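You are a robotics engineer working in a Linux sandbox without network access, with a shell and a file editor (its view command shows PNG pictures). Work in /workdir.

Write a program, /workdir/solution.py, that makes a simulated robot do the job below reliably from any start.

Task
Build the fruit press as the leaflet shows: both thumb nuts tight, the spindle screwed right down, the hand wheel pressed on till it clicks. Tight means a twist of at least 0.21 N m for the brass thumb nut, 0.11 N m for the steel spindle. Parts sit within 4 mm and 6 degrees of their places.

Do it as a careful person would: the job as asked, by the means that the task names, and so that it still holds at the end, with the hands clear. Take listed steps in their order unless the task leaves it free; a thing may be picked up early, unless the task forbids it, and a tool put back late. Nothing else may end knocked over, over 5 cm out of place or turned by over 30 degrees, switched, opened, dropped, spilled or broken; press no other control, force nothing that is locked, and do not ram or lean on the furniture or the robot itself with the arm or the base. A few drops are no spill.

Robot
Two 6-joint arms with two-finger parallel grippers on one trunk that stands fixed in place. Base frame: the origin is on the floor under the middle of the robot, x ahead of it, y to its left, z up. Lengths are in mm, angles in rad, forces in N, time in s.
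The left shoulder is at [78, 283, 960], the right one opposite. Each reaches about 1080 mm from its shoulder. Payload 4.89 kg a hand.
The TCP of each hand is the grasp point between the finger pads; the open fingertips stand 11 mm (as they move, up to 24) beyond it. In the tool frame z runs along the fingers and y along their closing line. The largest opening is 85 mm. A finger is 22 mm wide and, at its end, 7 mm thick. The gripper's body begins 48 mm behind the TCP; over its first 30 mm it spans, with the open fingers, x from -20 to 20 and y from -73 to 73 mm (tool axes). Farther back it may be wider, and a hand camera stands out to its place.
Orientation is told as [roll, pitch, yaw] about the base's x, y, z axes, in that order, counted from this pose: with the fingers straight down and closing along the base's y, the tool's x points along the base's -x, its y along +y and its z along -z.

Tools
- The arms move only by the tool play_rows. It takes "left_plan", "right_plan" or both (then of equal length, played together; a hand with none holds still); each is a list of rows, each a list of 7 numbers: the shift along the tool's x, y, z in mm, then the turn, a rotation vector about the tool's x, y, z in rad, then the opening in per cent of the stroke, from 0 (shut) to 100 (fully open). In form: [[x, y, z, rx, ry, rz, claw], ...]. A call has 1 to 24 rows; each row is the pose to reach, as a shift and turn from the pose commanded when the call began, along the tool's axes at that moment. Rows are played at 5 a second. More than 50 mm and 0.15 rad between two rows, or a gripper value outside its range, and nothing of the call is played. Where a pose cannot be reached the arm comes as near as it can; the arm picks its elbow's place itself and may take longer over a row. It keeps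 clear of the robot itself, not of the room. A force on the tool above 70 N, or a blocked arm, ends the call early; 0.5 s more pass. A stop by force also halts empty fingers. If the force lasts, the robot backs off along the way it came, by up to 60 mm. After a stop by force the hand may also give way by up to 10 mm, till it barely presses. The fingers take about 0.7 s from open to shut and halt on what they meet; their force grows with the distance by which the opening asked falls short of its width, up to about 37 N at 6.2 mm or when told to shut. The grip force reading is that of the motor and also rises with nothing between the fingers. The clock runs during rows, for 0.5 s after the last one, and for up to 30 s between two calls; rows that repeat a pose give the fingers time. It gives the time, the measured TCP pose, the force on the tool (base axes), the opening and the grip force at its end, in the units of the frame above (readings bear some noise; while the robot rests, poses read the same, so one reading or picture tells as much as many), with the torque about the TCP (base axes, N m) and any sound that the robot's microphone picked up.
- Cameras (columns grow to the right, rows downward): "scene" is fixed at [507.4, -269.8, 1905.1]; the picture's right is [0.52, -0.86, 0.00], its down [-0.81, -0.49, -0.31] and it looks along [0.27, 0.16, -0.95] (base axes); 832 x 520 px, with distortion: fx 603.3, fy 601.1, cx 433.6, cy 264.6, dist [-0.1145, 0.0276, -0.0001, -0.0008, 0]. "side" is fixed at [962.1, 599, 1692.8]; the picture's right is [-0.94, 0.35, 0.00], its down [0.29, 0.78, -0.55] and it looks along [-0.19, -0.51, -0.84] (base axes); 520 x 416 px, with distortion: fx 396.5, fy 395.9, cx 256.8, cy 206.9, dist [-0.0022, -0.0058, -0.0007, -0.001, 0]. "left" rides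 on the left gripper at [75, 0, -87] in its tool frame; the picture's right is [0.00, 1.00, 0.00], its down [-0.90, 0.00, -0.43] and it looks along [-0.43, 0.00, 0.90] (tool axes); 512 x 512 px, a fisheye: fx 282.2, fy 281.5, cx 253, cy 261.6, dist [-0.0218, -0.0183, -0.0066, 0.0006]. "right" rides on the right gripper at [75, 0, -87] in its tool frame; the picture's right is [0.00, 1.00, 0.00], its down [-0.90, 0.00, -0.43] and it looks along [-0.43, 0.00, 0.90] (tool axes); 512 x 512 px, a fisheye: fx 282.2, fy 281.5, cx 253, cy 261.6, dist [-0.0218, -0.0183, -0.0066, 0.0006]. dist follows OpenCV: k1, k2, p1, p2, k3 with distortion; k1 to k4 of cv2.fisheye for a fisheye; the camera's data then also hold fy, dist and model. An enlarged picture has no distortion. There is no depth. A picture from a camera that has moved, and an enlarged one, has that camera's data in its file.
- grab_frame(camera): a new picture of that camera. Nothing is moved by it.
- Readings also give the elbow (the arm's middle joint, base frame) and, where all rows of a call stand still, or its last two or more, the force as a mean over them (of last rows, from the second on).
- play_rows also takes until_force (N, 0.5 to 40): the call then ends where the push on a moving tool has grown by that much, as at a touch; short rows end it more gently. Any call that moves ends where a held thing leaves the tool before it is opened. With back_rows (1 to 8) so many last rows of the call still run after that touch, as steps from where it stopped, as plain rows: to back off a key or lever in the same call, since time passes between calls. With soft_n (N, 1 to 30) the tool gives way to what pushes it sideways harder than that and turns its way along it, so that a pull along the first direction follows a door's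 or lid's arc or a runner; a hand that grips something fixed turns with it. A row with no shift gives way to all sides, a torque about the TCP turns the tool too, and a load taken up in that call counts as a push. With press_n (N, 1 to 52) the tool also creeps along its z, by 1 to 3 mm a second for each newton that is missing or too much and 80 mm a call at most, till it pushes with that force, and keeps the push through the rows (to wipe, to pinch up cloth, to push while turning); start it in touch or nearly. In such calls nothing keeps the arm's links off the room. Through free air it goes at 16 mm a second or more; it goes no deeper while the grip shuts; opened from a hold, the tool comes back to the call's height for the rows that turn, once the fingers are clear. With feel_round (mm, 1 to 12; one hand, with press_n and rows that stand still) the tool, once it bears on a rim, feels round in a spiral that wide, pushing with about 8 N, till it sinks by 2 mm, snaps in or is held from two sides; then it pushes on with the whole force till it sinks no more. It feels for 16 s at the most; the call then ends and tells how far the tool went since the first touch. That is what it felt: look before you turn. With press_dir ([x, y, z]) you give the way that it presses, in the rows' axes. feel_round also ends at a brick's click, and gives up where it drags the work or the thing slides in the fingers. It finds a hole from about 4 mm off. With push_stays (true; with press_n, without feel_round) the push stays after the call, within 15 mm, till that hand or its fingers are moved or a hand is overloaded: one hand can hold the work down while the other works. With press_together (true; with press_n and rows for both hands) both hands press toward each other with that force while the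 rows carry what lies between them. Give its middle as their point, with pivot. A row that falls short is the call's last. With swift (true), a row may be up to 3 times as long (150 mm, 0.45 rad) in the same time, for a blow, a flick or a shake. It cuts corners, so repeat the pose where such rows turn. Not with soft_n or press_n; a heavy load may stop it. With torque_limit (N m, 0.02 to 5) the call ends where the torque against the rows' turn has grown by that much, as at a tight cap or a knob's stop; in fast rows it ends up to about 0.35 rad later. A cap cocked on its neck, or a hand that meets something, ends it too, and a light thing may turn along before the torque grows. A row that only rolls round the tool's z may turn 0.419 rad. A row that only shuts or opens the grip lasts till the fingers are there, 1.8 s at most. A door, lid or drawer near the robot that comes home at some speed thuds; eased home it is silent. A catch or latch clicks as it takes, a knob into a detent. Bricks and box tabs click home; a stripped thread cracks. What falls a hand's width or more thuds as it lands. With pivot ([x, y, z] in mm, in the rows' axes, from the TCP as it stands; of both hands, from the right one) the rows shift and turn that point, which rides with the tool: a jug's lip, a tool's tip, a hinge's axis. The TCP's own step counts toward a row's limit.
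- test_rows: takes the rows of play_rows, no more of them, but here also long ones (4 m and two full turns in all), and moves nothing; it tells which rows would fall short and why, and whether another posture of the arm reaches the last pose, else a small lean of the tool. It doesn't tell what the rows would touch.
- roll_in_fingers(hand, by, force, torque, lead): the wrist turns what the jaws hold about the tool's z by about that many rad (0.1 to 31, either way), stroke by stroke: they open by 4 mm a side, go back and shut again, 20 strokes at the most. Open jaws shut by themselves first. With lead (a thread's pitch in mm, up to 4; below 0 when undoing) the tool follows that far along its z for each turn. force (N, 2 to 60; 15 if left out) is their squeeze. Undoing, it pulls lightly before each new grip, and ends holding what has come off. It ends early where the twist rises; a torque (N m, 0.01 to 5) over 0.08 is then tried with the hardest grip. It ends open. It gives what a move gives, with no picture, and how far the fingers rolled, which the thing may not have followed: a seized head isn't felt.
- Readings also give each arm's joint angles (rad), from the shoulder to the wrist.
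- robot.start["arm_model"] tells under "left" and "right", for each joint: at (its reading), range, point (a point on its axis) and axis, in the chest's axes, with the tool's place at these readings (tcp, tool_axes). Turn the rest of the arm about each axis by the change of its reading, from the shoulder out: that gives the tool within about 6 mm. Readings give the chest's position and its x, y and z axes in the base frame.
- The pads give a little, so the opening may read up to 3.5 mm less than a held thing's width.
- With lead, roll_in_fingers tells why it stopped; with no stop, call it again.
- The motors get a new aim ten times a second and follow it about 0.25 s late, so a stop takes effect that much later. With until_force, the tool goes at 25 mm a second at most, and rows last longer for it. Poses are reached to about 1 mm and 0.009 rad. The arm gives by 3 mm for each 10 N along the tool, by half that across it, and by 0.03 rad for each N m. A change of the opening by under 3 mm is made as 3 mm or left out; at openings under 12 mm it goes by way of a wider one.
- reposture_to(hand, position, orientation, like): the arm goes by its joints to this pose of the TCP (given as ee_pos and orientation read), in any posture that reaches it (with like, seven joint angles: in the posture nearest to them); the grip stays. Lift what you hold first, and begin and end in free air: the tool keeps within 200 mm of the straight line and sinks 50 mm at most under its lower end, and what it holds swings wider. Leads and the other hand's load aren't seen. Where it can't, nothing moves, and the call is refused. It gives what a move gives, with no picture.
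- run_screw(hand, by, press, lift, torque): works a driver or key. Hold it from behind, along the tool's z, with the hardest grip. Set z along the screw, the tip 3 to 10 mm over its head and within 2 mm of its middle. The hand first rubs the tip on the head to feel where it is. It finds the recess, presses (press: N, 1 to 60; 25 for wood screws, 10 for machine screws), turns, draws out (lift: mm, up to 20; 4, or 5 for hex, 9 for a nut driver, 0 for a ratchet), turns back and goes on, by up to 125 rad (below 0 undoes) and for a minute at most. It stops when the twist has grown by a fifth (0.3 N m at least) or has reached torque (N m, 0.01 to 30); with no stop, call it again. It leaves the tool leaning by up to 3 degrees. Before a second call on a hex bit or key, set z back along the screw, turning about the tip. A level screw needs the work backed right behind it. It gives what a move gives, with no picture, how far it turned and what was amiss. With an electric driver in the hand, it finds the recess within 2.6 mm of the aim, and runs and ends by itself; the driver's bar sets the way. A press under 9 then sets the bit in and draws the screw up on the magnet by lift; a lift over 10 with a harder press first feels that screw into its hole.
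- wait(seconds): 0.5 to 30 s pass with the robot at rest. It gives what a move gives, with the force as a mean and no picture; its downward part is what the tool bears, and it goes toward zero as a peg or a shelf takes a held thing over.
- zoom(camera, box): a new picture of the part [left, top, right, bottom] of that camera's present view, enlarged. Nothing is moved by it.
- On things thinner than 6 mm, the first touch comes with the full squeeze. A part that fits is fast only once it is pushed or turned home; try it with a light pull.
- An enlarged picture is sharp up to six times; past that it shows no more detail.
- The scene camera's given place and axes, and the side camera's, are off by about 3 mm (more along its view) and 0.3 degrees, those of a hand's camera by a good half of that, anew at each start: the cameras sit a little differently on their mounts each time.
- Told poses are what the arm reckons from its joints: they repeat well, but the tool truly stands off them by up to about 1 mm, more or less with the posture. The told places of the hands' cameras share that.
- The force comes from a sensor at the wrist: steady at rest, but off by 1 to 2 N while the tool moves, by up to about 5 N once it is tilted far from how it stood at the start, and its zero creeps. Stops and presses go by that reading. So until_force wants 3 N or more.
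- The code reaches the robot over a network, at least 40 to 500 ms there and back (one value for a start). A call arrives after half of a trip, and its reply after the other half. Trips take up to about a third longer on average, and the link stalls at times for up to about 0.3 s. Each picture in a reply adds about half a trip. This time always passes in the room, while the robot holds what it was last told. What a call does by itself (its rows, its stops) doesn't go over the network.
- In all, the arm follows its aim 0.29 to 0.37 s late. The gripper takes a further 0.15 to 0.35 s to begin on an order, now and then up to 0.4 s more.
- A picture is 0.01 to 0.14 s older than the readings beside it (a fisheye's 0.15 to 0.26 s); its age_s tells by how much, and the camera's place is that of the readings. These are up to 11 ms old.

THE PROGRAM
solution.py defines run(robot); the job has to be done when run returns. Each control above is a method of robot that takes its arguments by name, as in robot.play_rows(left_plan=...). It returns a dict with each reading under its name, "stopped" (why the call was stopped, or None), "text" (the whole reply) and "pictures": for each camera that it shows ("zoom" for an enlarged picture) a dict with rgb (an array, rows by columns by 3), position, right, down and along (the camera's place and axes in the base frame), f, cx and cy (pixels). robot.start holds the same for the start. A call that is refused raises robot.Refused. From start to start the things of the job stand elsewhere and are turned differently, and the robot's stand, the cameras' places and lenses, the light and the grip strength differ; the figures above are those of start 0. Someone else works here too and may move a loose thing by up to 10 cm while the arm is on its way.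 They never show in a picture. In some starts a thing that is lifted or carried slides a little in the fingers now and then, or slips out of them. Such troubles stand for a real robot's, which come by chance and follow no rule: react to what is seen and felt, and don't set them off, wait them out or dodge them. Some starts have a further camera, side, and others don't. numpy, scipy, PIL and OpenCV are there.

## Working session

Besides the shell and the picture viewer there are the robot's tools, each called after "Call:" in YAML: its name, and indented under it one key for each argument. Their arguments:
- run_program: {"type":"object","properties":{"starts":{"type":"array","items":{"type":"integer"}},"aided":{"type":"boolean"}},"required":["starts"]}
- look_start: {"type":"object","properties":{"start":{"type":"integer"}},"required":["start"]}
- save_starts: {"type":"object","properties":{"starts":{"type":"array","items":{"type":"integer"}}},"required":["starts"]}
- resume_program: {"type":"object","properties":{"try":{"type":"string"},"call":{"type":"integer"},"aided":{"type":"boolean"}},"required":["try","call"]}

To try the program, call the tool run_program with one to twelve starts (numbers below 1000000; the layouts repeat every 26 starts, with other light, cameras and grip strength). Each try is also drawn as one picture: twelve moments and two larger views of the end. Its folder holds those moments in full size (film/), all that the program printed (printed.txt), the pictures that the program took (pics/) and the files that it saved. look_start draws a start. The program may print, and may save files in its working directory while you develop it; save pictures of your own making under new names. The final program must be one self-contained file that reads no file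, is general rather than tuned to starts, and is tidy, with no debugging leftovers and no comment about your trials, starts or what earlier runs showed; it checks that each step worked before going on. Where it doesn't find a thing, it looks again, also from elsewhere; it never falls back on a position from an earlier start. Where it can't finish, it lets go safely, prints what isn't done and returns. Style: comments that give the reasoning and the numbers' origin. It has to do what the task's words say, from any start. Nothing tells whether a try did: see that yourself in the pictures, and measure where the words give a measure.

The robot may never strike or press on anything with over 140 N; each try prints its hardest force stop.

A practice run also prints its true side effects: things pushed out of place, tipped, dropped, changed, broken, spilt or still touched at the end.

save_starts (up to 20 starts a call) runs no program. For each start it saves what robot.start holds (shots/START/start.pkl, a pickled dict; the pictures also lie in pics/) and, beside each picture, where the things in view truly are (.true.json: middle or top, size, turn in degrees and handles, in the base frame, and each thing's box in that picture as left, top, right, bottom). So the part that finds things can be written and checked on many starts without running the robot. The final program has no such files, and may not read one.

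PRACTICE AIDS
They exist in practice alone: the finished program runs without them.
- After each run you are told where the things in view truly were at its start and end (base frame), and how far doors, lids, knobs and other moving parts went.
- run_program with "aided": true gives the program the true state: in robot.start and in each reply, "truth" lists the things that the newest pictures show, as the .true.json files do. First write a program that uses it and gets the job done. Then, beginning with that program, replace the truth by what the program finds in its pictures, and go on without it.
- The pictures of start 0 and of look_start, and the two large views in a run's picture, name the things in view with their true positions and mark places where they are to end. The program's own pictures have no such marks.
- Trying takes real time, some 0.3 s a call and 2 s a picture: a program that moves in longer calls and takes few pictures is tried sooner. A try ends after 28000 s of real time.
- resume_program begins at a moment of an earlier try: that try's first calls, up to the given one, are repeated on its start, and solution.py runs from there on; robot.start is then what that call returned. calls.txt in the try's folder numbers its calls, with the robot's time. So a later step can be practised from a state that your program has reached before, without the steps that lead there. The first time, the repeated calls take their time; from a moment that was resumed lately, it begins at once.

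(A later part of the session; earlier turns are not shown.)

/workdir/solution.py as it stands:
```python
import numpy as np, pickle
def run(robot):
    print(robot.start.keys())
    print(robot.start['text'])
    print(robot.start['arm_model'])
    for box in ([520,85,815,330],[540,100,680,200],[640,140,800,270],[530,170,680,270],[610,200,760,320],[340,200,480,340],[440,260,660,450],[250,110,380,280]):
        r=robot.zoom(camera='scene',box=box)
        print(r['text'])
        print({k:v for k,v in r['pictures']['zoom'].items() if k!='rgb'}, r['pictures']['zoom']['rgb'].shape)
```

View /workdir/runs/002_start0/pics/001_zoom.png

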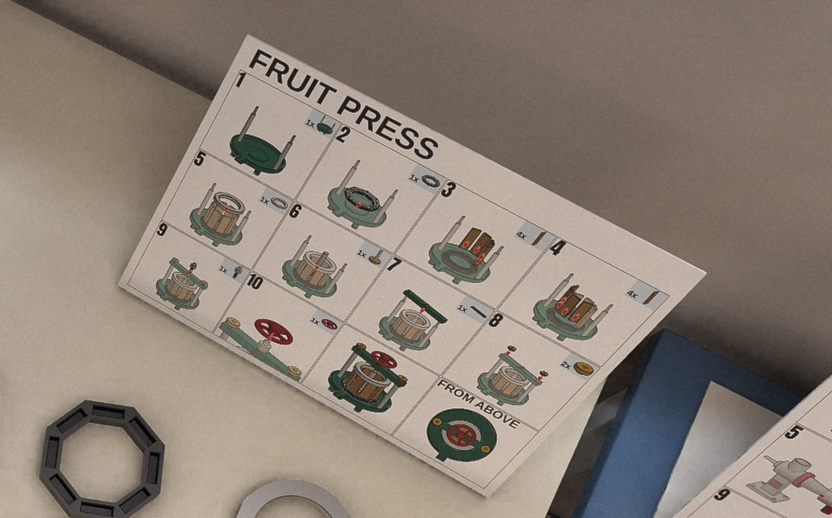

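View /workdir/runs/002_start0/pics/002_zoom.png

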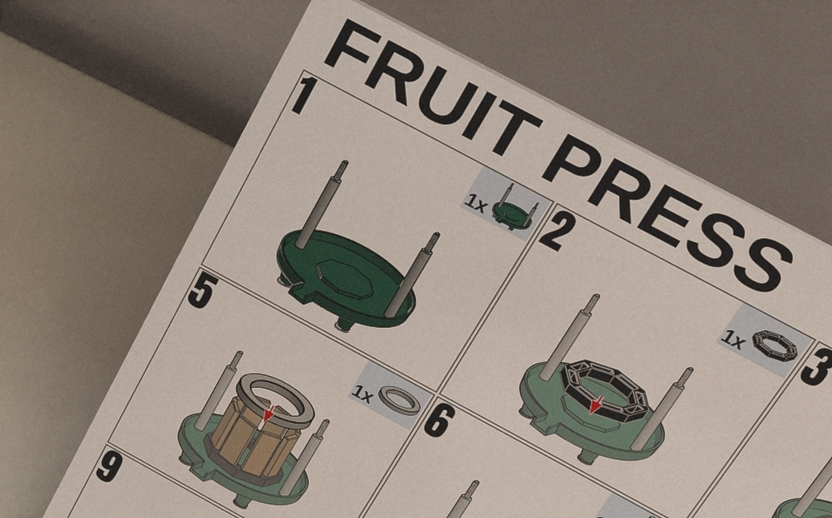

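View /workdir/runs/002_start0/pics/003_zoom.png

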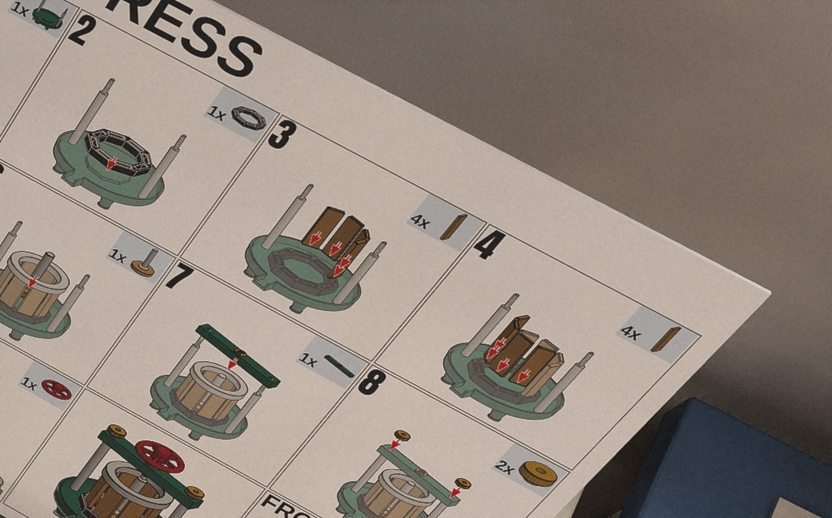

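View /workdir/runs/002_start0/pics/004_zoom.png

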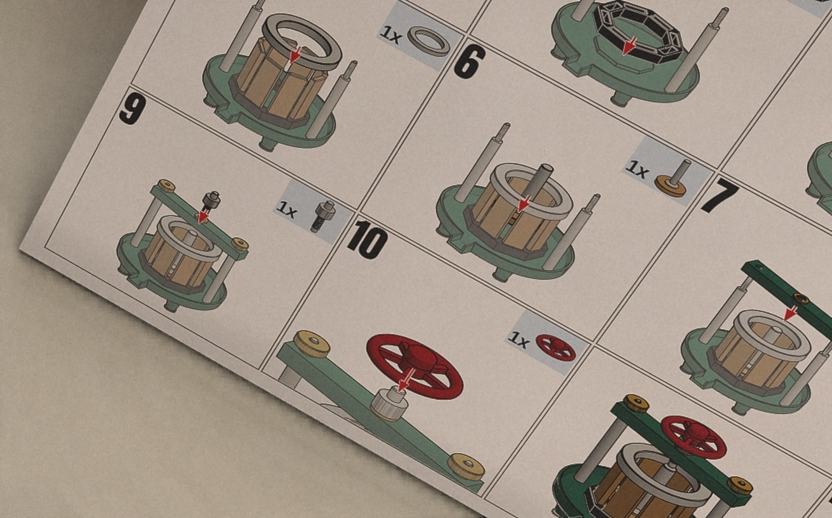

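View /workdir/runs/002_start0/pics/005_zoom.png

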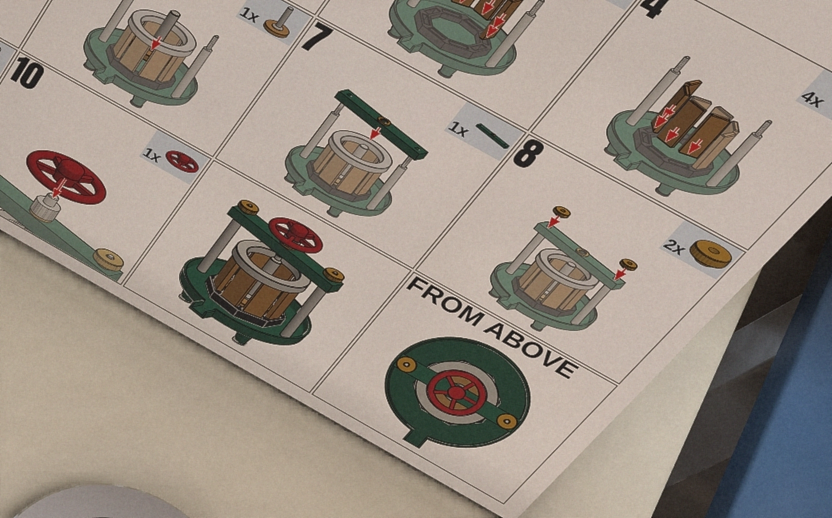

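View /workdir/runs/002_start0/pics/006_zoom.png

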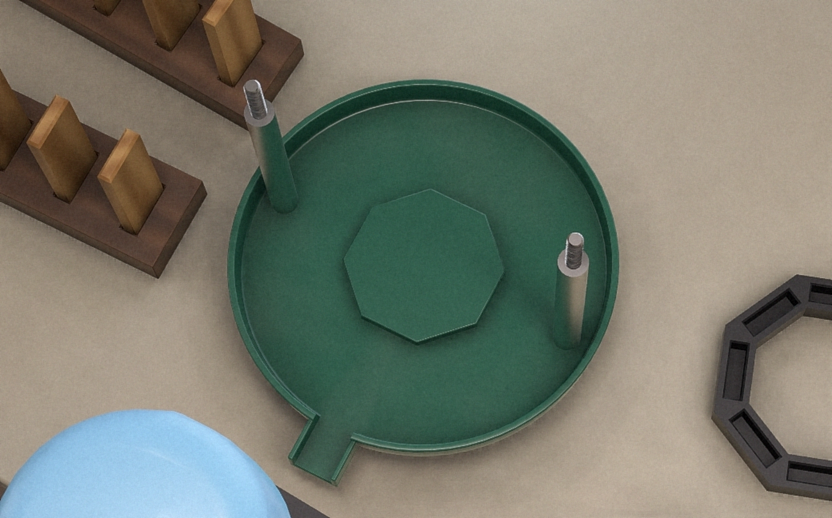

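View /workdir/runs/002_start0/pics/007_zoom.png

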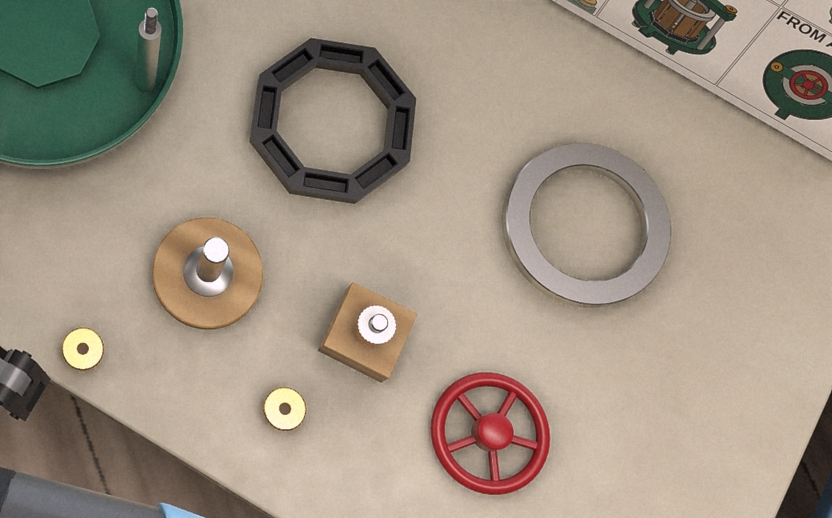

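View /workdir/runs/002_start0/pics/008_zoom.png

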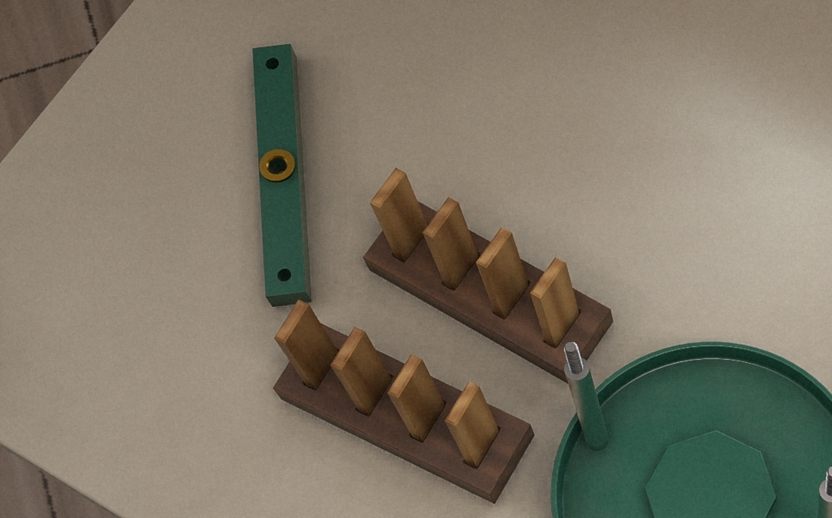

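```bash
cd /workdir; cat > /tmp/m.py <<'E'
import pickle, numpy as np, cv2, json
ims=[]
for s in range(20):
    d=pickle.load(open(f'shots/{s}/start.pkl','rb'))
    p=d['pictures']['scene']
    print(s, list(d['pictures']), p['rgb'].shape, np.round(p['position']), np.round(p['along'],2), p['f'], d['left_ee_pos'], d['right_ee_pos'], d['chest position'], d['chest axes'][0])
    im=cv2.resize(p['rgb'][:,:,::-1],(624,390),interpolation=cv2.INTER_AREA)
    cv2.putText(im,str(s),(10,30),0,1,(0,255,255),2)
    ims.append(im)
import os; os.makedirs('dbg',exist_ok=True)
for k in range(3):
    a=ims[k*9:k*9+9]
    while len(a)<9: a.append(np.zeros_like(ims[0]))
    cv2.imwrite(f'dbg/all{k}.png',np.vstack([np.hstack(a[i*3:i*3+3]) for i in range(3)]))
for s in range(20):
    T={}
    for c in ('scene','left','right','side'):
        try: t=json.load(open(f'shots/{s}/pics/000_{c}.true.json'))
        except: continue
        for th in t['things']: T[(th['name'],tuple(th['centre']))]=th
    print(s, ' | '.join(f"{k[0].split()[-1]} {k[1][0]:.0f},{k[1][1]:.0f},{k[1][2]:.0f} {v['yaw']:.0f}" for k,v in T.items()))
    if s<6: print('    ', {k[0].split()[-1]:v['size'] for k,v in T.items()})
E
python3 /tmp/m.py
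```

```text
0 ['scene', 'right', 'left', 'side'] (520, 832, 3) [ 507. -270. 1905.] [ 0.27  0.16 -0.95] 603.3 [601.5, 356.3, 1096.7] [544.8, -130.0, 1055.8] [-0.0, 0.1, 960.0] [1.0, -0.0004, 0.0]
1 ['scene', 'right', 'left', 'side'] (520, 832, 3) [ 533. -401. 1898.] [ 0.25  0.19 -0.95] 531.3 [557.1, 214.0, 1109.2] [543.4, -268.5, 1069.9] [-0.2, -0.0, 959.9] [1.0, -0.0004, 0.0]
2 ['scene', 'right', 'left', 'side'] (520, 832, 3) [ 398.  -14. 1814.] [ 0.29 -0.07 -0.95] 474.9 [499.3, 255.3, 1113.0] [665.3, -182.0, 1026.9] [-0.1, -0.0, 959.8] [1.0, -0.0004, 0.0]
3 ['scene', 'right', 'left', 'side'] (520, 832, 3) [ 993.  -45. 1921.] [-0.19 -0.06 -0.98] 630.5 [500.0, 253.5, 1072.8] [592.1, -154.9, 1077.1] [0.0, -0.0, 960.1] [1.0, -0.0004, 0.0]
4 ['scene', 'right', 'left', 'side'] (520, 832, 3) [ 460. -246. 1877.] [ 0.3   0.12 -0.95] 639.5 [526.5, 193.0, 1095.9] [524.3, -199.0, 1060.4] [-0.0, -0.1, 960.0] [1.0, 0.0, 0.0]
5 ['scene', 'right', 'left', 'side'] (520, 832, 3) [ 517. -237. 1826.] [ 0.22  0.18 -0.96] 511.2 [512.9, 227.4, 1077.3] [583.9, -177.6, 1022.9] [-0.1, -0.2, 959.9] [1.0, -0.0004, 0.0]
6 ['scene', 'right', 'left', 'side'] (520, 832, 3) [ 527. -186. 1864.] [ 0.18 -0.   -0.98] 647.4 [511.2, 231.3, 1045.6] [492.9, -266.6, 1117.5] [-0.1, 0.1, 959.9] [1.0, -0.0004, 0.0]
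7 ['scene', 'right', 'left', 'side'] (520, 832, 3) [ 478. -427. 1922.] [ 0.27  0.25 -0.93] 533.4 [571.4, 188.0, 1049.6] [533.9, -170.2, 1037.6] [-0.1, -0.0, 960.1] [1.0, -0.0004, 0.0]
8 ['scene', 'right', 'left', 'side'] (520, 832, 3) [ 547.    9. 1882.] [ 0.2  -0.14 -0.97] 420.2 [554.2, 287.2, 1071.3] [668.9, -333.6, 1079.5] [0.2, 0.1, 959.9] [1.0, -0.0004, 0.0]
9 ['scene', 'right', 'left', 'side'] (520, 832, 3) [ 717.  -15. 1894.] [ 0.05 -0.07 -1.  ] 358.5 [596.8, 317.8, 1096.7] [554.4, -211.5, 1065.7] [0.1, -0.2, 959.8] [1.0, -0.0004, 0.0]
10 ['scene', 'right', 'left', 'side'] (520, 832, 3) [ 487.  172. 1809.] [ 0.32 -0.17 -0.93] 545.1 [475.6, 296.6, 1119.6] [597.1, -165.0, 1020.3] [-0.0, 0.1, 960.1] [1.0, -0.0004, 0.0]
11 ['scene', 'right', 'left', 'side'] (520, 832, 3) [ 520.  -46. 1834.] [ 0.2   0.01 -0.98] 591.1 [564.0, 309.0, 1067.5] [678.4, -321.0, 1053.8] [0.2, 0.0, 959.9] [1.0, -0.0004, 0.0]
12 ['scene', 'right', 'left', 'side'] (520, 832, 3) [ 578.  -15. 1874.] [ 0.11 -0.03 -0.99] 487.9 [528.2, 287.4, 1112.5] [548.9, -113.1, 1113.5] [-0.0, 0.1, 960.1] [1.0, 0.0, 0.0]
13 ['scene', 'right', 'left', 'side'] (520, 832, 3) [ 518. -311. 1801.] [ 0.21  0.28 -0.94] 513.8 [640.5, 332.0, 1036.2] [554.3, -83.0, 1031.6] [-0.0, 0.1, 960.0] [1.0, -0.0004, 0.0]
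14 ['scene', 'right', 'left', 'side'] (520, 832, 3) [ 508. -330. 1878.] [ 0.25  0.21 -0.95] 582.8 [537.0, 366.7, 1042.9] [541.2, -147.4, 1100.5] [0.1, -0.1, 960.0] [1.0, -0.0004, 0.0]
15 ['scene', 'right', 'left', 'side'] (520, 832, 3) [ 625.  125. 1829.] [ 0.21 -0.12 -0.97] 454.0 [693.0, 336.1, 1061.0] [696.0, -269.6, 1042.5] [-0.0, -0.1, 960.0] [1.0, -0.0004, 0.0]
16 ['scene', 'right', 'left', 'side'] (520, 832, 3) [ 586. -316. 1825.] [ 0.2   0.27 -0.94] 469.9 [661.3, 428.8, 1052.7] [554.4, -85.0, 1040.9] [-0.1, -0.0, 959.8] [1.0, -0.0004, 0.0]
17 ['scene', 'right', 'left', 'side'] (520, 832, 3) [ 567. -244. 1898.] [ 0.22  0.1  -0.97] 636.3 [663.8, 338.2, 1025.4] [544.9, -131.8, 1058.5] [-0.0, 0.1, 960.1] [1.0, -0.0004, 0.0]
18 ['scene', 'right', 'left', 'side'] (520, 832, 3) [ 419.  -38. 1916.] [ 0.29 -0.02 -0.96] 652.3 [656.8, 424.9, 1066.5] [518.7, -211.0, 1064.5] [0.1, -0.0, 960.0] [1.0, -0.0004, 0.0]
19 ['scene', 'right', 'left', 'side'] (520, 832, 3) [ 801. -254. 1904.] [-0.02  0.09 -1.  ] 410.7 [526.6, 192.1, 1072.3] [627.1, -289.3, 1116.4] [-0.2, 0.1, 960.0] [1.0, -0.0004, 0.0]
0 pan 779,-44,839 -86 | ring 850,-259,748 -68 | stave 735,236,795 4 | stave 738,194,795 4 | stave 741,152,795 4 | stave 744,110,795 4 | stave 845,238,795 0 | stave 845,196,795 0 | stave 845,154,795 0 | stave 845,112,795 0 | hoop 877,-456,747 -59 | plate 703,-236,792 -84 | bar 845,354,750 39 | nut 647,-330,747 -144 | nut 609,-187,747 -73 | spindle 723,-355,779 -86
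     {'pan': [208.0, 230.0, 199.0], 'ring': [118.0, 118.0, 16.0], 'stave': [30.0, 8.0, 95.0], 'hoop': [121.0, 121.0, 14.0], 'plate': [80.0, 80.0, 104.0], 'bar': [200.0, 28.0, 21.0], 'nut': [29.0, 29.0, 14.0], 'spindle': [26.0, 26.0, 66.0]}
1 pan 795,-138,839 -89 | ring 860,-350,748 125 | stave 753,174,795 -13 | stave 744,133,795 -13 | stave 735,92,795 -13 | stave 726,51,795 -13 | stave 878,162,795 18 | stave 891,122,795 18 | stave 905,82,795 18 | stave 918,42,795 18 | hoop 873,-601,747 82 | plate 708,-311,792 -86 | bar 863,270,750 17 | nut 657,-400,747 -4 | nut 627,-233,747 35 | spindle 729,-422,779 -88
     {'pan': [208.0, 230.0, 199.0], 'ring': [118.0, 118.0, 16.0], 'stave': [30.0, 8.0, 95.0], 'hoop': [121.0, 121.0, 14.0], 'plate': [80.0, 80.0, 104.0], 'bar': [200.0, 28.0, 21.0], 'nut': [29.0, 29.0, 14.0], 'spindle': [26.0, 26.0, 66.0]}
2 pan 798,-56,839 -97 | ring 872,-257,748 -84 | stave 706,277,795 21 | stave 721,238,795 21 | stave 736,199,795 21 | stave 751,160,795 21 | stave 837,246,795 15 | stave 848,205,795 15 | stave 858,164,795 15 | stave 869,124,795 15 | hoop 853,-476,747 9 | plate 707,-236,792 -91 | bar 598,77,750 88 | nut 623,-291,747 -75 | nut 630,-158,747 -69 | spindle 698,-362,779 -72
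     {'pan': [208.0, 230.0, 199.0], 'ring': [118.0, 118.0, 16.0], 'stave': [30.0, 8.0, 95.0], 'hoop': [121.0, 121.0, 14.0], 'plate': [80.0, 80.0, 104.0], 'bar': [200.0, 28.0, 21.0], 'nut': [29.0, 29.0, 14.0], 'spindle': [26.0, 26.0, 66.0]}
3 pan 784,-10,839 -90 | ring 845,-259,748 -96 | stave 753,320,795 1 | stave 753,278,795 1 | stave 754,236,795 1 | stave 754,194,795 1 | stave 912,301,795 15 | stave 923,261,795 15 | stave 934,220,795 15 | stave 945,180,795 15 | hoop 872,-460,747 -92 | plate 624,-218,792 -178 | bar 647,269,750 -75 | nut 653,-347,747 -37 | nut 622,-147,747 -91 | spindle 725,-178,753 -111
     {'pan': [208.0, 230.0, 199.0], 'ring': [118.0, 118.0, 16.0], 'stave': [30.0, 8.0, 95.0], 'hoop': [121.0, 121.0, 14.0], 'plate': [80.0, 80.0, 104.0], 'bar': [200.0, 28.0, 21.0], 'nut': [29.0, 29.0, 14.0], 'spindle': [26.0, 26.0, 66.0]}
4 pan 837,-90,839 -93 | ring 903,-388,748 -11 | stave 806,203,795 -2 | stave 805,161,795 -2 | stave 804,119,795 -2 | stave 803,77,795 -2 | stave 934,226,795 -3 | stave 932,184,795 -3 | stave 930,143,795 -3 | stave 927,101,795 -3 | hoop 919,-592,747 -136 | plate 764,-260,792 -93 | bar 724,219,750 -93 | nut 691,-351,747 169 | nut 681,-249,747 40 | spindle 775,-412,779 -85
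     {'pan': [208.0, 230.0, 199.0], 'ring': [118.0, 118.0, 16.0], 'stave': [30.0, 8.0, 95.0], 'hoop': [121.0, 121.0, 14.0], 'plate': [80.0, 80.0, 104.0], 'bar': [200.0, 28.0, 21.0], 'nut': [29.0, 29.0, 14.0], 'spindle': [26.0, 26.0, 66.0]}
5 pan 719,-14,839 92 | ring 866,-223,748 -108 | stave 771,321,795 -3 | stave 769,279,795 -3 | stave 766,237,795 -3 | stave 764,195,795 -3 | stave 868,280,795 29 | stave 889,244,795 29 | stave 909,207,795 29 | stave 930,170,795 29 | hoop 860,-394,747 21 | plate 715,-180,792 -90 | bar 641,211,750 74 | nut 730,-267,747 151 | nut 632,-199,747 -152 | spindle 711,-332,779 -86
     {'pan': [208.0, 230.0, 199.0], 'ring': [118.0, 118.0, 16.0], 'stave': [30.0, 8.0, 95.0], 'hoop': [121.0, 121.0, 14.0], 'plate': [80.0, 80.0, 104.0], 'bar': [200.0, 28.0, 21.0], 'nut': [29.0, 29.0, 14.0], 'spindle': [26.0, 26.0, 66.0]}
6 pan 796,-140,839 -88 | ring 877,-394,748 -3 | stave 759,147,795 2 | stave 761,105,795 2 | stave 762,63,795 2 | stave 764,21,795 2 | stave 873,164,795 4 | stave 875,122,795 4 | stave 878,80,795 4 | stave 881,38,795 4 | hoop 848,-590,747 -171 | plate 730,-320,792 -65 | bar 686,140,750 86 | nut 631,-413,747 -102 | nut 638,-256,747 27 | spindle 779,-471,753 168
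7 pan 805,-99,839 -99 | ring 869,-304,748 -175 | stave 710,186,795 -27 | stave 691,148,795 -27 | stave 673,111,795 -27 | stave 654,73,795 -27 | stave 845,188,795 0 | stave 845,146,795 0 | stave 845,104,795 0 | stave 845,62,795 0 | hoop 848,-592,747 32 | plate 724,-301,792 -96 | bar 868,285,750 25 | nut 633,-292,747 38 | nut 621,-218,747 -178 | spindle 833,-448,753 -19
8 pan 830,-107,839 -92 | ring 914,-329,748 81 | stave 804,207,795 6 | stave 808,165,795 6 | stave 812,123,795 6 | stave 816,81,795 6 | stave 924,184,795 21 | stave 940,145,795 21 | stave 955,106,795 21 | stave 970,67,795 21 | hoop 936,-572,747 -121 | plate 693,-275,792 -87 | bar 710,191,750 81 | nut 673,-399,747 123 | nut 656,-82,747 86 | spindle 777,-309,753 88
9 pan 775,-68,839 -91 | ring 847,-256,748 -82 | stave 755,289,795 6 | stave 760,247,795 6 | stave 764,206,795 6 | stave 768,164,795 6 | stave 921,255,795 -7 | stave 915,213,795 -7 | stave 910,171,795 -7 | stave 905,130,795 -7 | hoop 832,-513,747 -110 | plate 714,-235,792 -93 | bar 633,212,750 -85 | nut 619,-222,747 134 | nut 618,-127,747 46 | spindle 821,-385,753 -121
10 pan 845,-4,839 -88 | ring 927,-190,748 -88 | stave 801,282,795 -1 | stave 801,240,795 -1 | stave 800,198,795 -1 | stave 800,156,795 -1 | stave 920,324,795 -9 | stave 913,283,795 -9 | stave 906,241,795 -9 | stave 899,200,795 -9 | hoop 908,-433,747 -169 | plate 790,-176,792 -86 | bar 707,256,750 109 | nut 683,-196,747 121 | nut 677,-116,747 -49 | spindle 814,-287,779 -73
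11 pan 781,-53,839 -87 | ring 861,-266,748 -75 | stave 760,234,795 -4 | stave 757,192,795 -4 | stave 754,150,795 -4 | stave 751,108,795 -4 | stave 905,245,795 21 | stave 920,206,795 21 | stave 935,167,795 21 | stave 950,128,795 21 | hoop 864,-447,747 -112 | plate 698,-223,792 -98 | bar 670,186,750 -79 | nut 656,-317,747 -95 | nut 617,-165,747 105 | spindle 719,-329,779 -85
12 pan 854,-14,839 -88 | ring 892,-215,748 -81 | stave 779,298,795 -8 | stave 773,257,795 -8 | stave 767,215,795 -8 | stave 761,174,795 -8 | stave 882,279,795 33 | stave 905,244,795 33 | stave 928,209,795 33 | stave 951,174,795 33 | hoop 903,-485,747 95 | plate 760,-196,792 -92 | bar 673,223,750 -83 | nut 670,-317,747 -13 | nut 679,-264,747 44 | spindle 766,-299,779 -87
13 pan 794,43,839 -90 | ring 863,-176,748 -71 | stave 748,348,795 4 | stave 751,307,795 4 | stave 754,265,795 4 | stave 758,223,795 4 | stave 840,321,795 7 | stave 845,279,795 7 | stave 850,237,795 7 | stave 855,196,795 7 | hoop 872,-352,747 -111 | plate 638,-164,792 173 | bar 655,277,750 -81 | nut 719,-150,747 -10 | nut 633,-78,747 54 | spindle 726,-243,779 -95
14 pan 856,2,839 -93 | ring 900,-210,748 -80 | stave 815,283,795 0 | stave 815,241,795 0 | stave 815,199,795 0 | stave 815,157,795 0 | stave 906,293,795 -7 | stave 901,251,795 -7 | stave 896,210,795 -7 | stave 891,168,795 -7 | hoop 876,-402,747 100 | plate 773,-189,792 -86 | bar 717,294,750 98 | nut 688,-166,747 71 | nut 698,-68,747 -99 | spindle 706,-321,753 -175
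15 pan 1064,63,839 92 | ring 964,-204,748 -87 | stave 744,206,795 -1 | stave 743,164,795 -1 | stave 743,122,795 -1 | stave 742,80,795 -1 | stave 950,357,795 -7 | stave 945,315,795 -7 | stave 940,273,795 -7 | stave 935,232,795 -7 | hoop 928,-348,747 -179 | plate 817,-54,792 -102 | bar 907,67,750 87 | nut 719,-306,747 -30 | nut 725,-154,747 130 | spindle 808,-164,753 -108
16 pan 806,50,839 175 | ring 874,-197,748 175 | stave 731,365,795 -3 | stave 729,323,795 -3 | stave 727,281,795 -3 | stave 725,239,795 -3 | stave 811,359,795 10 | stave 818,318,795 10 | stave 825,277,795 10 | stave 832,235,795 10 | hoop 840,-366,747 -148 | plate 722,-139,792 -79 | bar 934,306,750 -77 | nut 633,-67,747 128 | nut 652,40,747 -13 | spindle 672,-236,779 -68
17 pan 845,-45,839 -94 | ring 912,-261,748 12 | stave 792,248,795 -1 | stave 791,206,795 -1 | stave 791,164,795 -1 | stave 790,122,795 -1 | stave 882,276,795 4 | stave 884,234,795 4 | stave 887,192,795 4 | stave 889,150,795 4 | hoop 919,-498,747 -61 | plate 769,-251,792 -92 | bar 714,212,750 85 | nut 680,-156,747 166 | nut 682,-59,747 -47 | spindle 703,-354,779 -85
18 pan 827,-39,839 -94 | ring 834,-288,748 -83 | stave 768,260,795 1 | stave 769,218,795 1 | stave 770,176,795 1 | stave 771,134,795 1 | stave 889,254,795 10 | stave 897,212,795 10 | stave 905,171,795 10 | stave 912,130,795 10 | hoop 800,-510,747 -1 | plate 705,-210,792 -90 | bar 715,342,750 -179 | nut 607,-161,747 150 | nut 661,46,747 -5 | spindle 722,-305,779 -94
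19 pan 777,-105,839 -93 | ring 854,-312,748 -157 | stave 745,203,795 2 | stave 746,161,795 2 | stave 747,119,795 2 | stave 749,77,795 2 | stave 879,205,795 24 | stave 896,167,795 24 | stave 913,128,795 24 | stave 930,90,795 24 | hoop 897,-485,747 179 | plate 706,-278,792 -90 | bar 665,150,750 -99 | nut 621,-429,747 161 | nut 657,-368,747 -49 | spindle 756,-447,753 -84
```

View /workdir/dbg/all0.png

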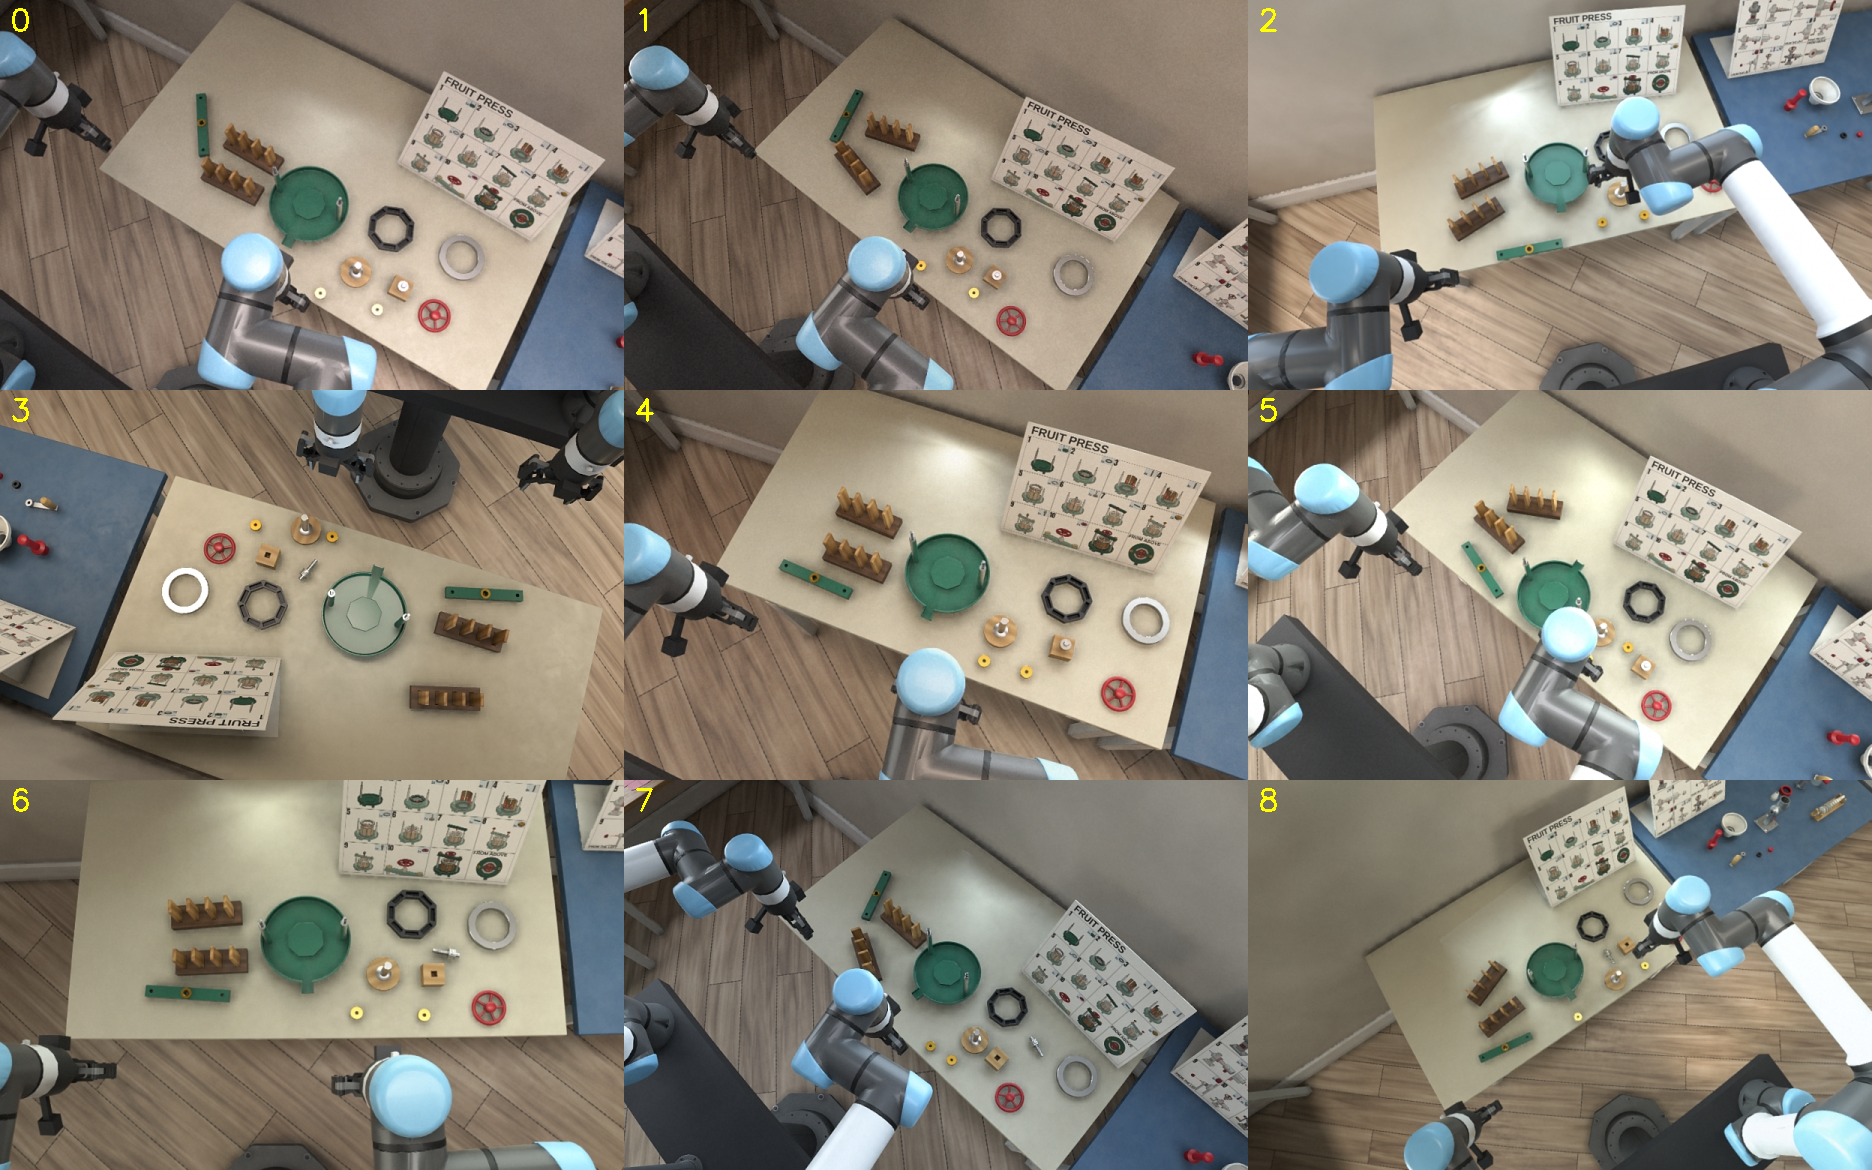

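View /workdir/dbg/all1.png

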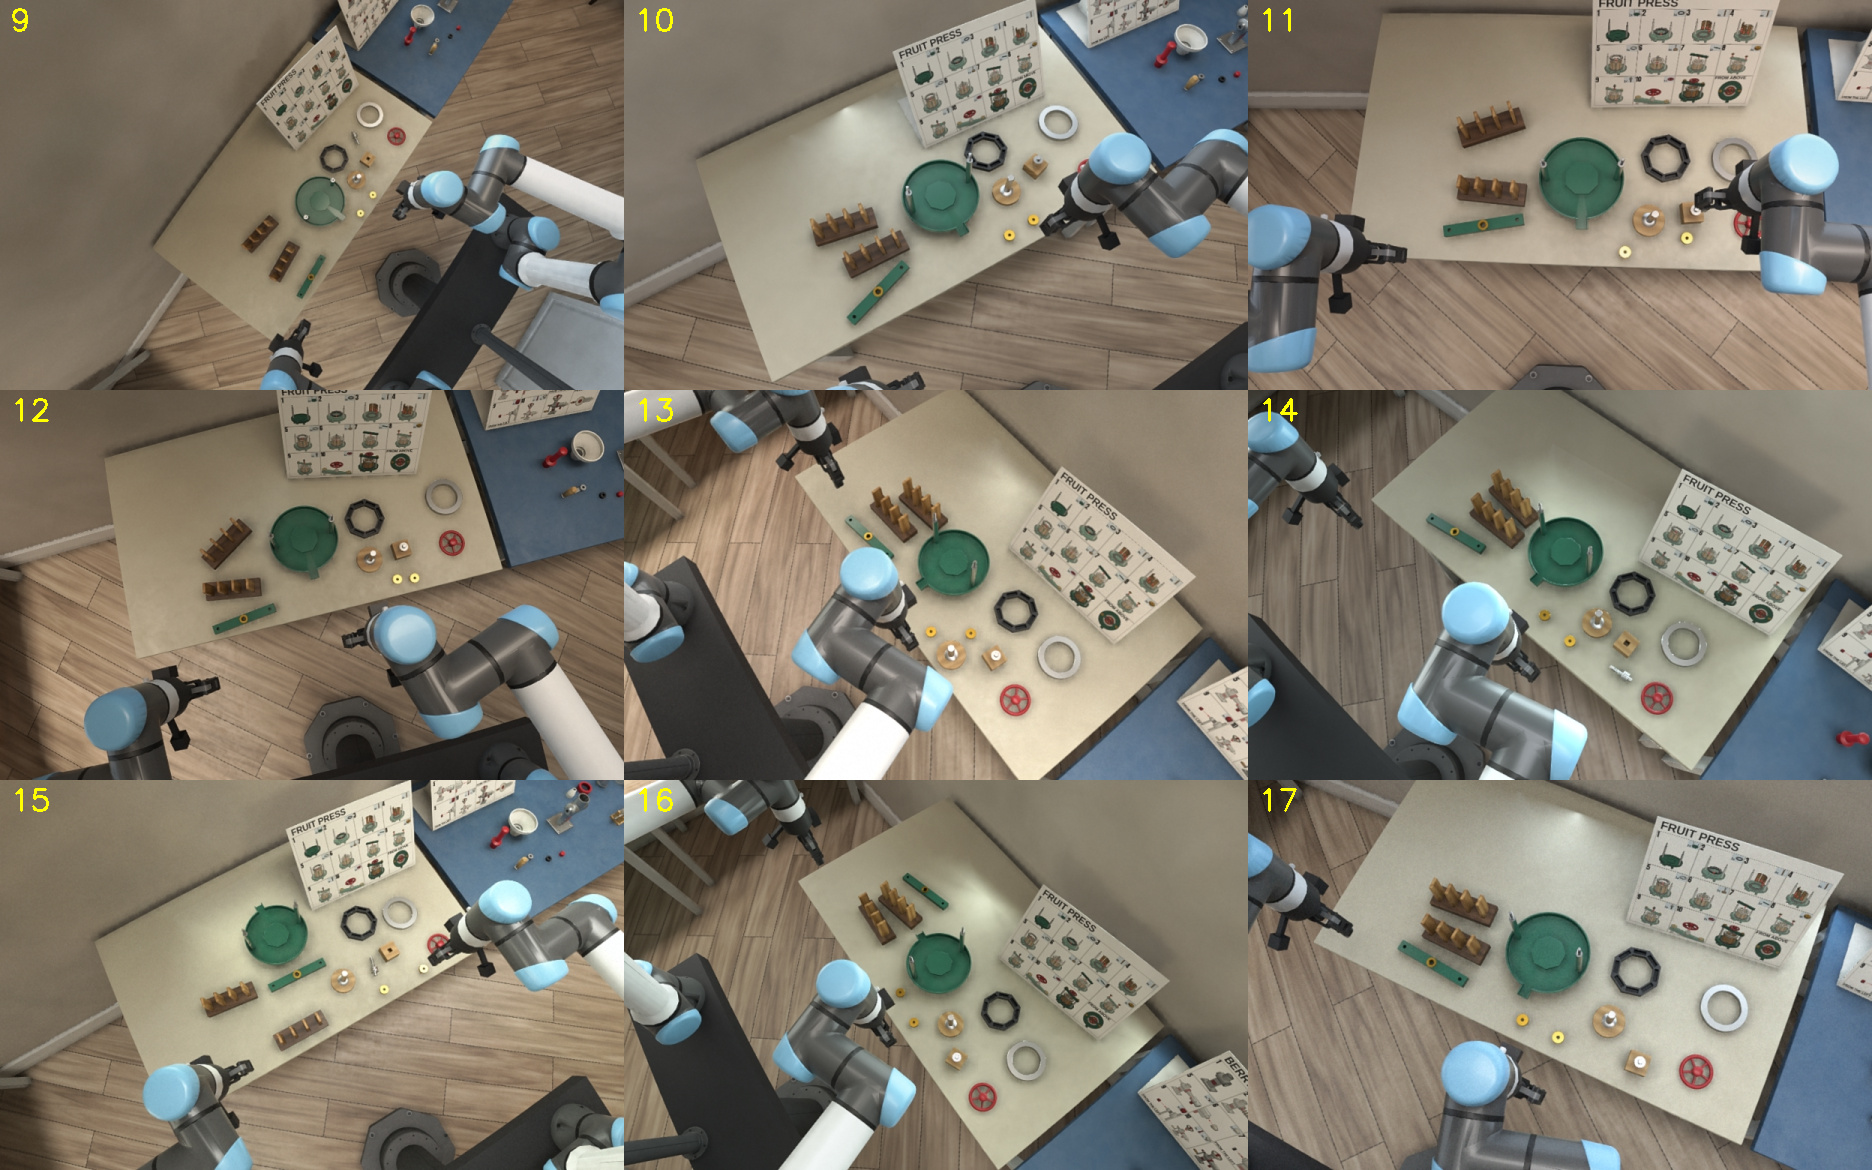

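```bash
mkdir -p /workdir/dev && cd /workdir
cat > dev/x0.py <<'E'
import numpy as np, pickle, time, cv2
from scipy.spatial.transform import Rotation as Rot
R0=np.diag([-1.,1,-1])
def rot(rpy): return Rot.from_euler('xyz',rpy).as_matrix()@R0
def down(yaw,pitch=0,roll=0): return rot([roll,pitch,yaw])
class A:
    def __init__(s,robot):
        s.r=robot; s.last=robot.start; s.open={'left':100,'right':100}
    def pose(s,h): return np.array(s.last[h+'_ee_pos'],float),rot(s.last[h+'_orientation'])
    def move(s,h,p,R,op=None,step=45,**k):
        if op is not None: s.open[h]=op
        p0,Ra=s.pose(h)
        d=Ra.T@(np.array(p,float)-p0); w=Rot.from_matrix(Ra.T@R).as_rotvec()
        n=int(max(1,np.ceil(np.linalg.norm(d)/step),np.ceil(np.linalg.norm(w)/0.14)))
        m=min(n,24)
        rows=[[*map(float,d*i/n),*map(float,w*i/n),s.open[h]] for i in range(1,m+1)]
        t=time.time()
        s.last=s.r.play_rows(**{h+'_plan':rows},**k)
        p1,R1=s.pose(h)
        print('move',h,np.round(p),'err',np.round(p1-p,1),np.round(Rot.from_matrix(R1@R.T).as_rotvec(),3),'F',s.last[h+'_wrist_force'],s.last['stopped'],'%.1fs'%(time.time()-t),s.last['clock'],list(s.last.get('pictures',{})))
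        if m<n: return s.move(h,p,R,step=step,**k)
        return s.last
E
cat dev/x0.py > solution.py; cat >> solution.py <<'E'
def run(robot):
    a=A(robot)
    r=a.move('right',[760,-60,1000],down(0))
    print(r['text']); print({k:type(v) for k,v in r.items()})
    print({c:{k:v for k,v in p.items() if k!='rgb'} for c,p in r['pictures'].items()})
    a.move('right',[760,-60,1000],down(0))
    a.move('right',[760,-60,1000],down(0))
    for box in ([0,0,512,512],[128,128,384,384],[156,200,356,400],[300,100,500,300]):
        t=time.time(); z=robot.zoom(camera='right',box=box); print(time.time()-t,z['text'],{k:v for k,v in z['pictures']['zoom'].items() if k!='rgb'}, z['pictures']['zoom']['rgb'].shape)
    t=time.time(); z=robot.grab_frame(camera='right'); print(time.time()-t,z['text'])
    print(robot.test_rows(right_plan=[[-100,0,0,0,0,0,100],[-200,0,0,0,0,0,100]]))
    for p in ([760,-260,1000],[850,-259,850],[850,-420,850],[700,-430,850],[680,-330,880]):
        a.move('right',p,down(0))
        robot.zoom(camera='right',box=[128,128,384,384])
E
```

```text
(no output)
```

Call:
run_program:
  starts: [0]
  aided: true

```text
start 0: the program ran to its end; ended at 18 s after 19 calls; force stops 0; side effects: none; picture: runs/003_start0/film.png
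truly, at the start (base frame, mm): green press pan middle [779.0, -44.0, 839.0], turned -86.0 degrees; slotted basket ring middle [850.0, -259.0, 748.0], turned -68.0 degrees; oak stave middle [735.0, 236.0, 795.0], turned 4.0 degrees; oak stave middle [738.0, 194.0, 795.0], turned 4.0 degrees; oak stave middle [741.0, 152.0, 795.0], turned 4.0 degrees; oak stave middle [744.0, 110.0, 795.0], turned 4.0 degrees; oak stave middle [845.0, 238.0, 795.0], turned 0.0 degrees; oak stave middle [845.0, 196.0, 795.0], turned 0.0 degrees; oak stave middle [845.0, 154.0, 795.0], turned 0.0 degrees; oak stave middle [845.0, 112.0, 795.0], turned 0.0 degrees; steel top hoop middle [877.0, -456.0, 747.0], turned -59.0 degrees; press plate middle [703.0, -236.0, 792.0], turned -84.0 degrees; green cross bar middle [845.0, 354.0, 750.0], turned 39.0 degrees; brass thumb nut middle [647.0, -330.0, 747.0], turned -144.0 degrees; brass thumb nut middle [609.0, -187.0, 747.0], turned -73.0 degrees; steel spindle middle [723.0, -355.0, 779.0], turned -86.0 degrees
truly, at the end (base frame, mm): green press pan middle [779.0, -44.0, 839.0], turned -86.0 degrees; slotted basket ring middle [850.0, -259.0, 748.0], turned -68.0 degrees; oak stave middle [735.0, 236.0, 795.0], turned 4.0 degrees; oak stave middle [738.0, 194.0, 795.0], turned 4.0 degrees; oak stave middle [741.0, 152.0, 795.0], turned 4.0 degrees; oak stave middle [744.0, 110.0, 795.0], turned 4.0 degrees; oak stave middle [845.0, 238.0, 795.0], turned 0.0 degrees; oak stave middle [845.0, 196.0, 795.0], turned 0.0 degrees; oak stave middle [845.0, 154.0, 795.0], turned 0.0 degrees; oak stave middle [845.0, 112.0, 795.0], turned 0.0 degrees; steel top hoop middle [877.0, -456.0, 747.0], turned -59.0 degrees; press plate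 middle [703.0, -236.0, 792.0], turned -84.0 degrees; green cross bar middle [845.0, 354.0, 750.0], turned 39.0 degrees; brass thumb nut middle [647.0, -330.0, 747.0], turned -144.0 degrees; brass thumb nut middle [609.0, -187.0, 747.0], turned -73.0 degrees; steel spindle middle [723.0, -355.0, 779.0], turned -86.0 degrees
ave', 'centre': [735.0, 236.0, 795.0], 'size': [30.0, 8.0, 95.0], 'yaw': 4.0, 'tilt': 0, 'foot_top_z': [748.0, 843.0]}, {'name': 'oak stave', 'centre': [738.0, 194.0, 795.0], 'size': [30.0, 8.0, 95.0], 'yaw': 4.0, 'tilt': 0, 'foot_top_z': [748.0, 843.0]}, {'name': 'oak stave', 'centre': [741.0, 152.0, 795.0], 'size': [30.0, 8.0, 95.0], 'yaw': 4.0, 'tilt': 0, 'foot_top_z': [748.0, 843.0]}, {'name': 'oak stave', 'centre': [744.0, 110.0, 795.0], 'size': [30.0, 8.0, 95.0], 'yaw': 4.0, 'tilt': 0, 'foot_top_z': [748.0, 843.0]}, {'name': 'oak stave', 'centre': [845.0, 238.0, 795.0], 'size': [30.0, 8.0, 95.0], 'yaw': 0.0, 'tilt': 0, 'foot_top_z': [748.0, 843.0]}, {'name': 'oak stave', 'centre': [845.0, 196.0, 795.0], 'size': [30.0, 8.0, 95.0], 'yaw': 0.0, 'tilt': 0, 'foot_top_z': [748.0, 843.0]}, {'name': 'oak stave', 'centre': [845.0, 154.0, 795.0], 'size': [30.0, 8.0, 95.0], 'yaw': 0.0, 'tilt': 0, 'foot_top_z': [748.0, 843.0]}, {'name': 'oak stave', 'centre': [845.0, 112.0, 795.0], 'size': [30.0, 8.0, 95.0], 'yaw': 0.0, 'tilt': 0, 'foot_top_z': [748.0, 843.0]}, {'name': 'steel top hoop', 'centre': [877.0, -456.0, 747.0], 'size': [121.0, 121.0, 14.0], 'yaw': -59.0, 'tilt': 0, 'foot_top_z': [740.0, 754.0]}, {'name': 'press plate', 'centre': [703.0, -236.0, 792.0], 'size': [80.0, 80.0, 104.0], 'yaw': -84.0, 'tilt': 0, 'foot_top_z': [740.0, 844.0]}, {'name': 'green cross bar', 'centre': [845.0, 354.0, 750.0], 'size': [200.0, 28.0, 21.0], 'yaw': 39.0, 'tilt': 0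, 'foot_top_z': [740.0, 761.0]}, {'name': 'brass thumb nut', 'centre': [647.0, -330.0, 747.0], 'size': [29.0, 29.0, 14.0], 'yaw': -144.0, 'tilt': 0, 'foot_top_z': [740.0, 754.0]}, {'name': 'brass thumb nut', 'centre': [609.0, -187.0, 747.0], 'size': [29.0, 29.0, 14.0], 'yaw': -73.0, 'tilt': 0, 'foot_top_z': [740.0, 754.0]}, {'name': 'steel spindle', 'centre': [723.0, -355.0, 779.0], 'size': [26.0, 26.0, 66.0], 'yaw': -86.0, 'tilt': 0, 'foot_top_z': [746.0, 812.0]}], 'pictures': {}}
move right [ 760 -260 1000] err [0.4 0.5 1.1] [ 0.004 -0.002  0.   ] F [-0.2, -0.1, 0.4] None 1.2s 8.8 []
move right [ 850 -259  850] err [ 0.  -0.5 -0.7] [-0.007  0.     0.   ] F [0.1, -0.4, 0.2] None 1.2s 11.0 []
move right [ 850 -420  850] err [-0.6 -0.7  0.6] [0.002 0.    0.   ] F [0.3, 0.0, 0.4] None 1.3s 13.2 []
move right [ 700 -430  850] err [ 0.  -0.4  0.1] [-0.002 -0.002 -0.   ] F [0.0, -0.2, 0.7] None 1.2s 15.4 []
move right [ 680 -330  880] err [ 0.6  0.6 -0.6] [-0.004  0.     0.   ] F [0.2, -0.4, -0.2] None 1.3s 17.3 []
```

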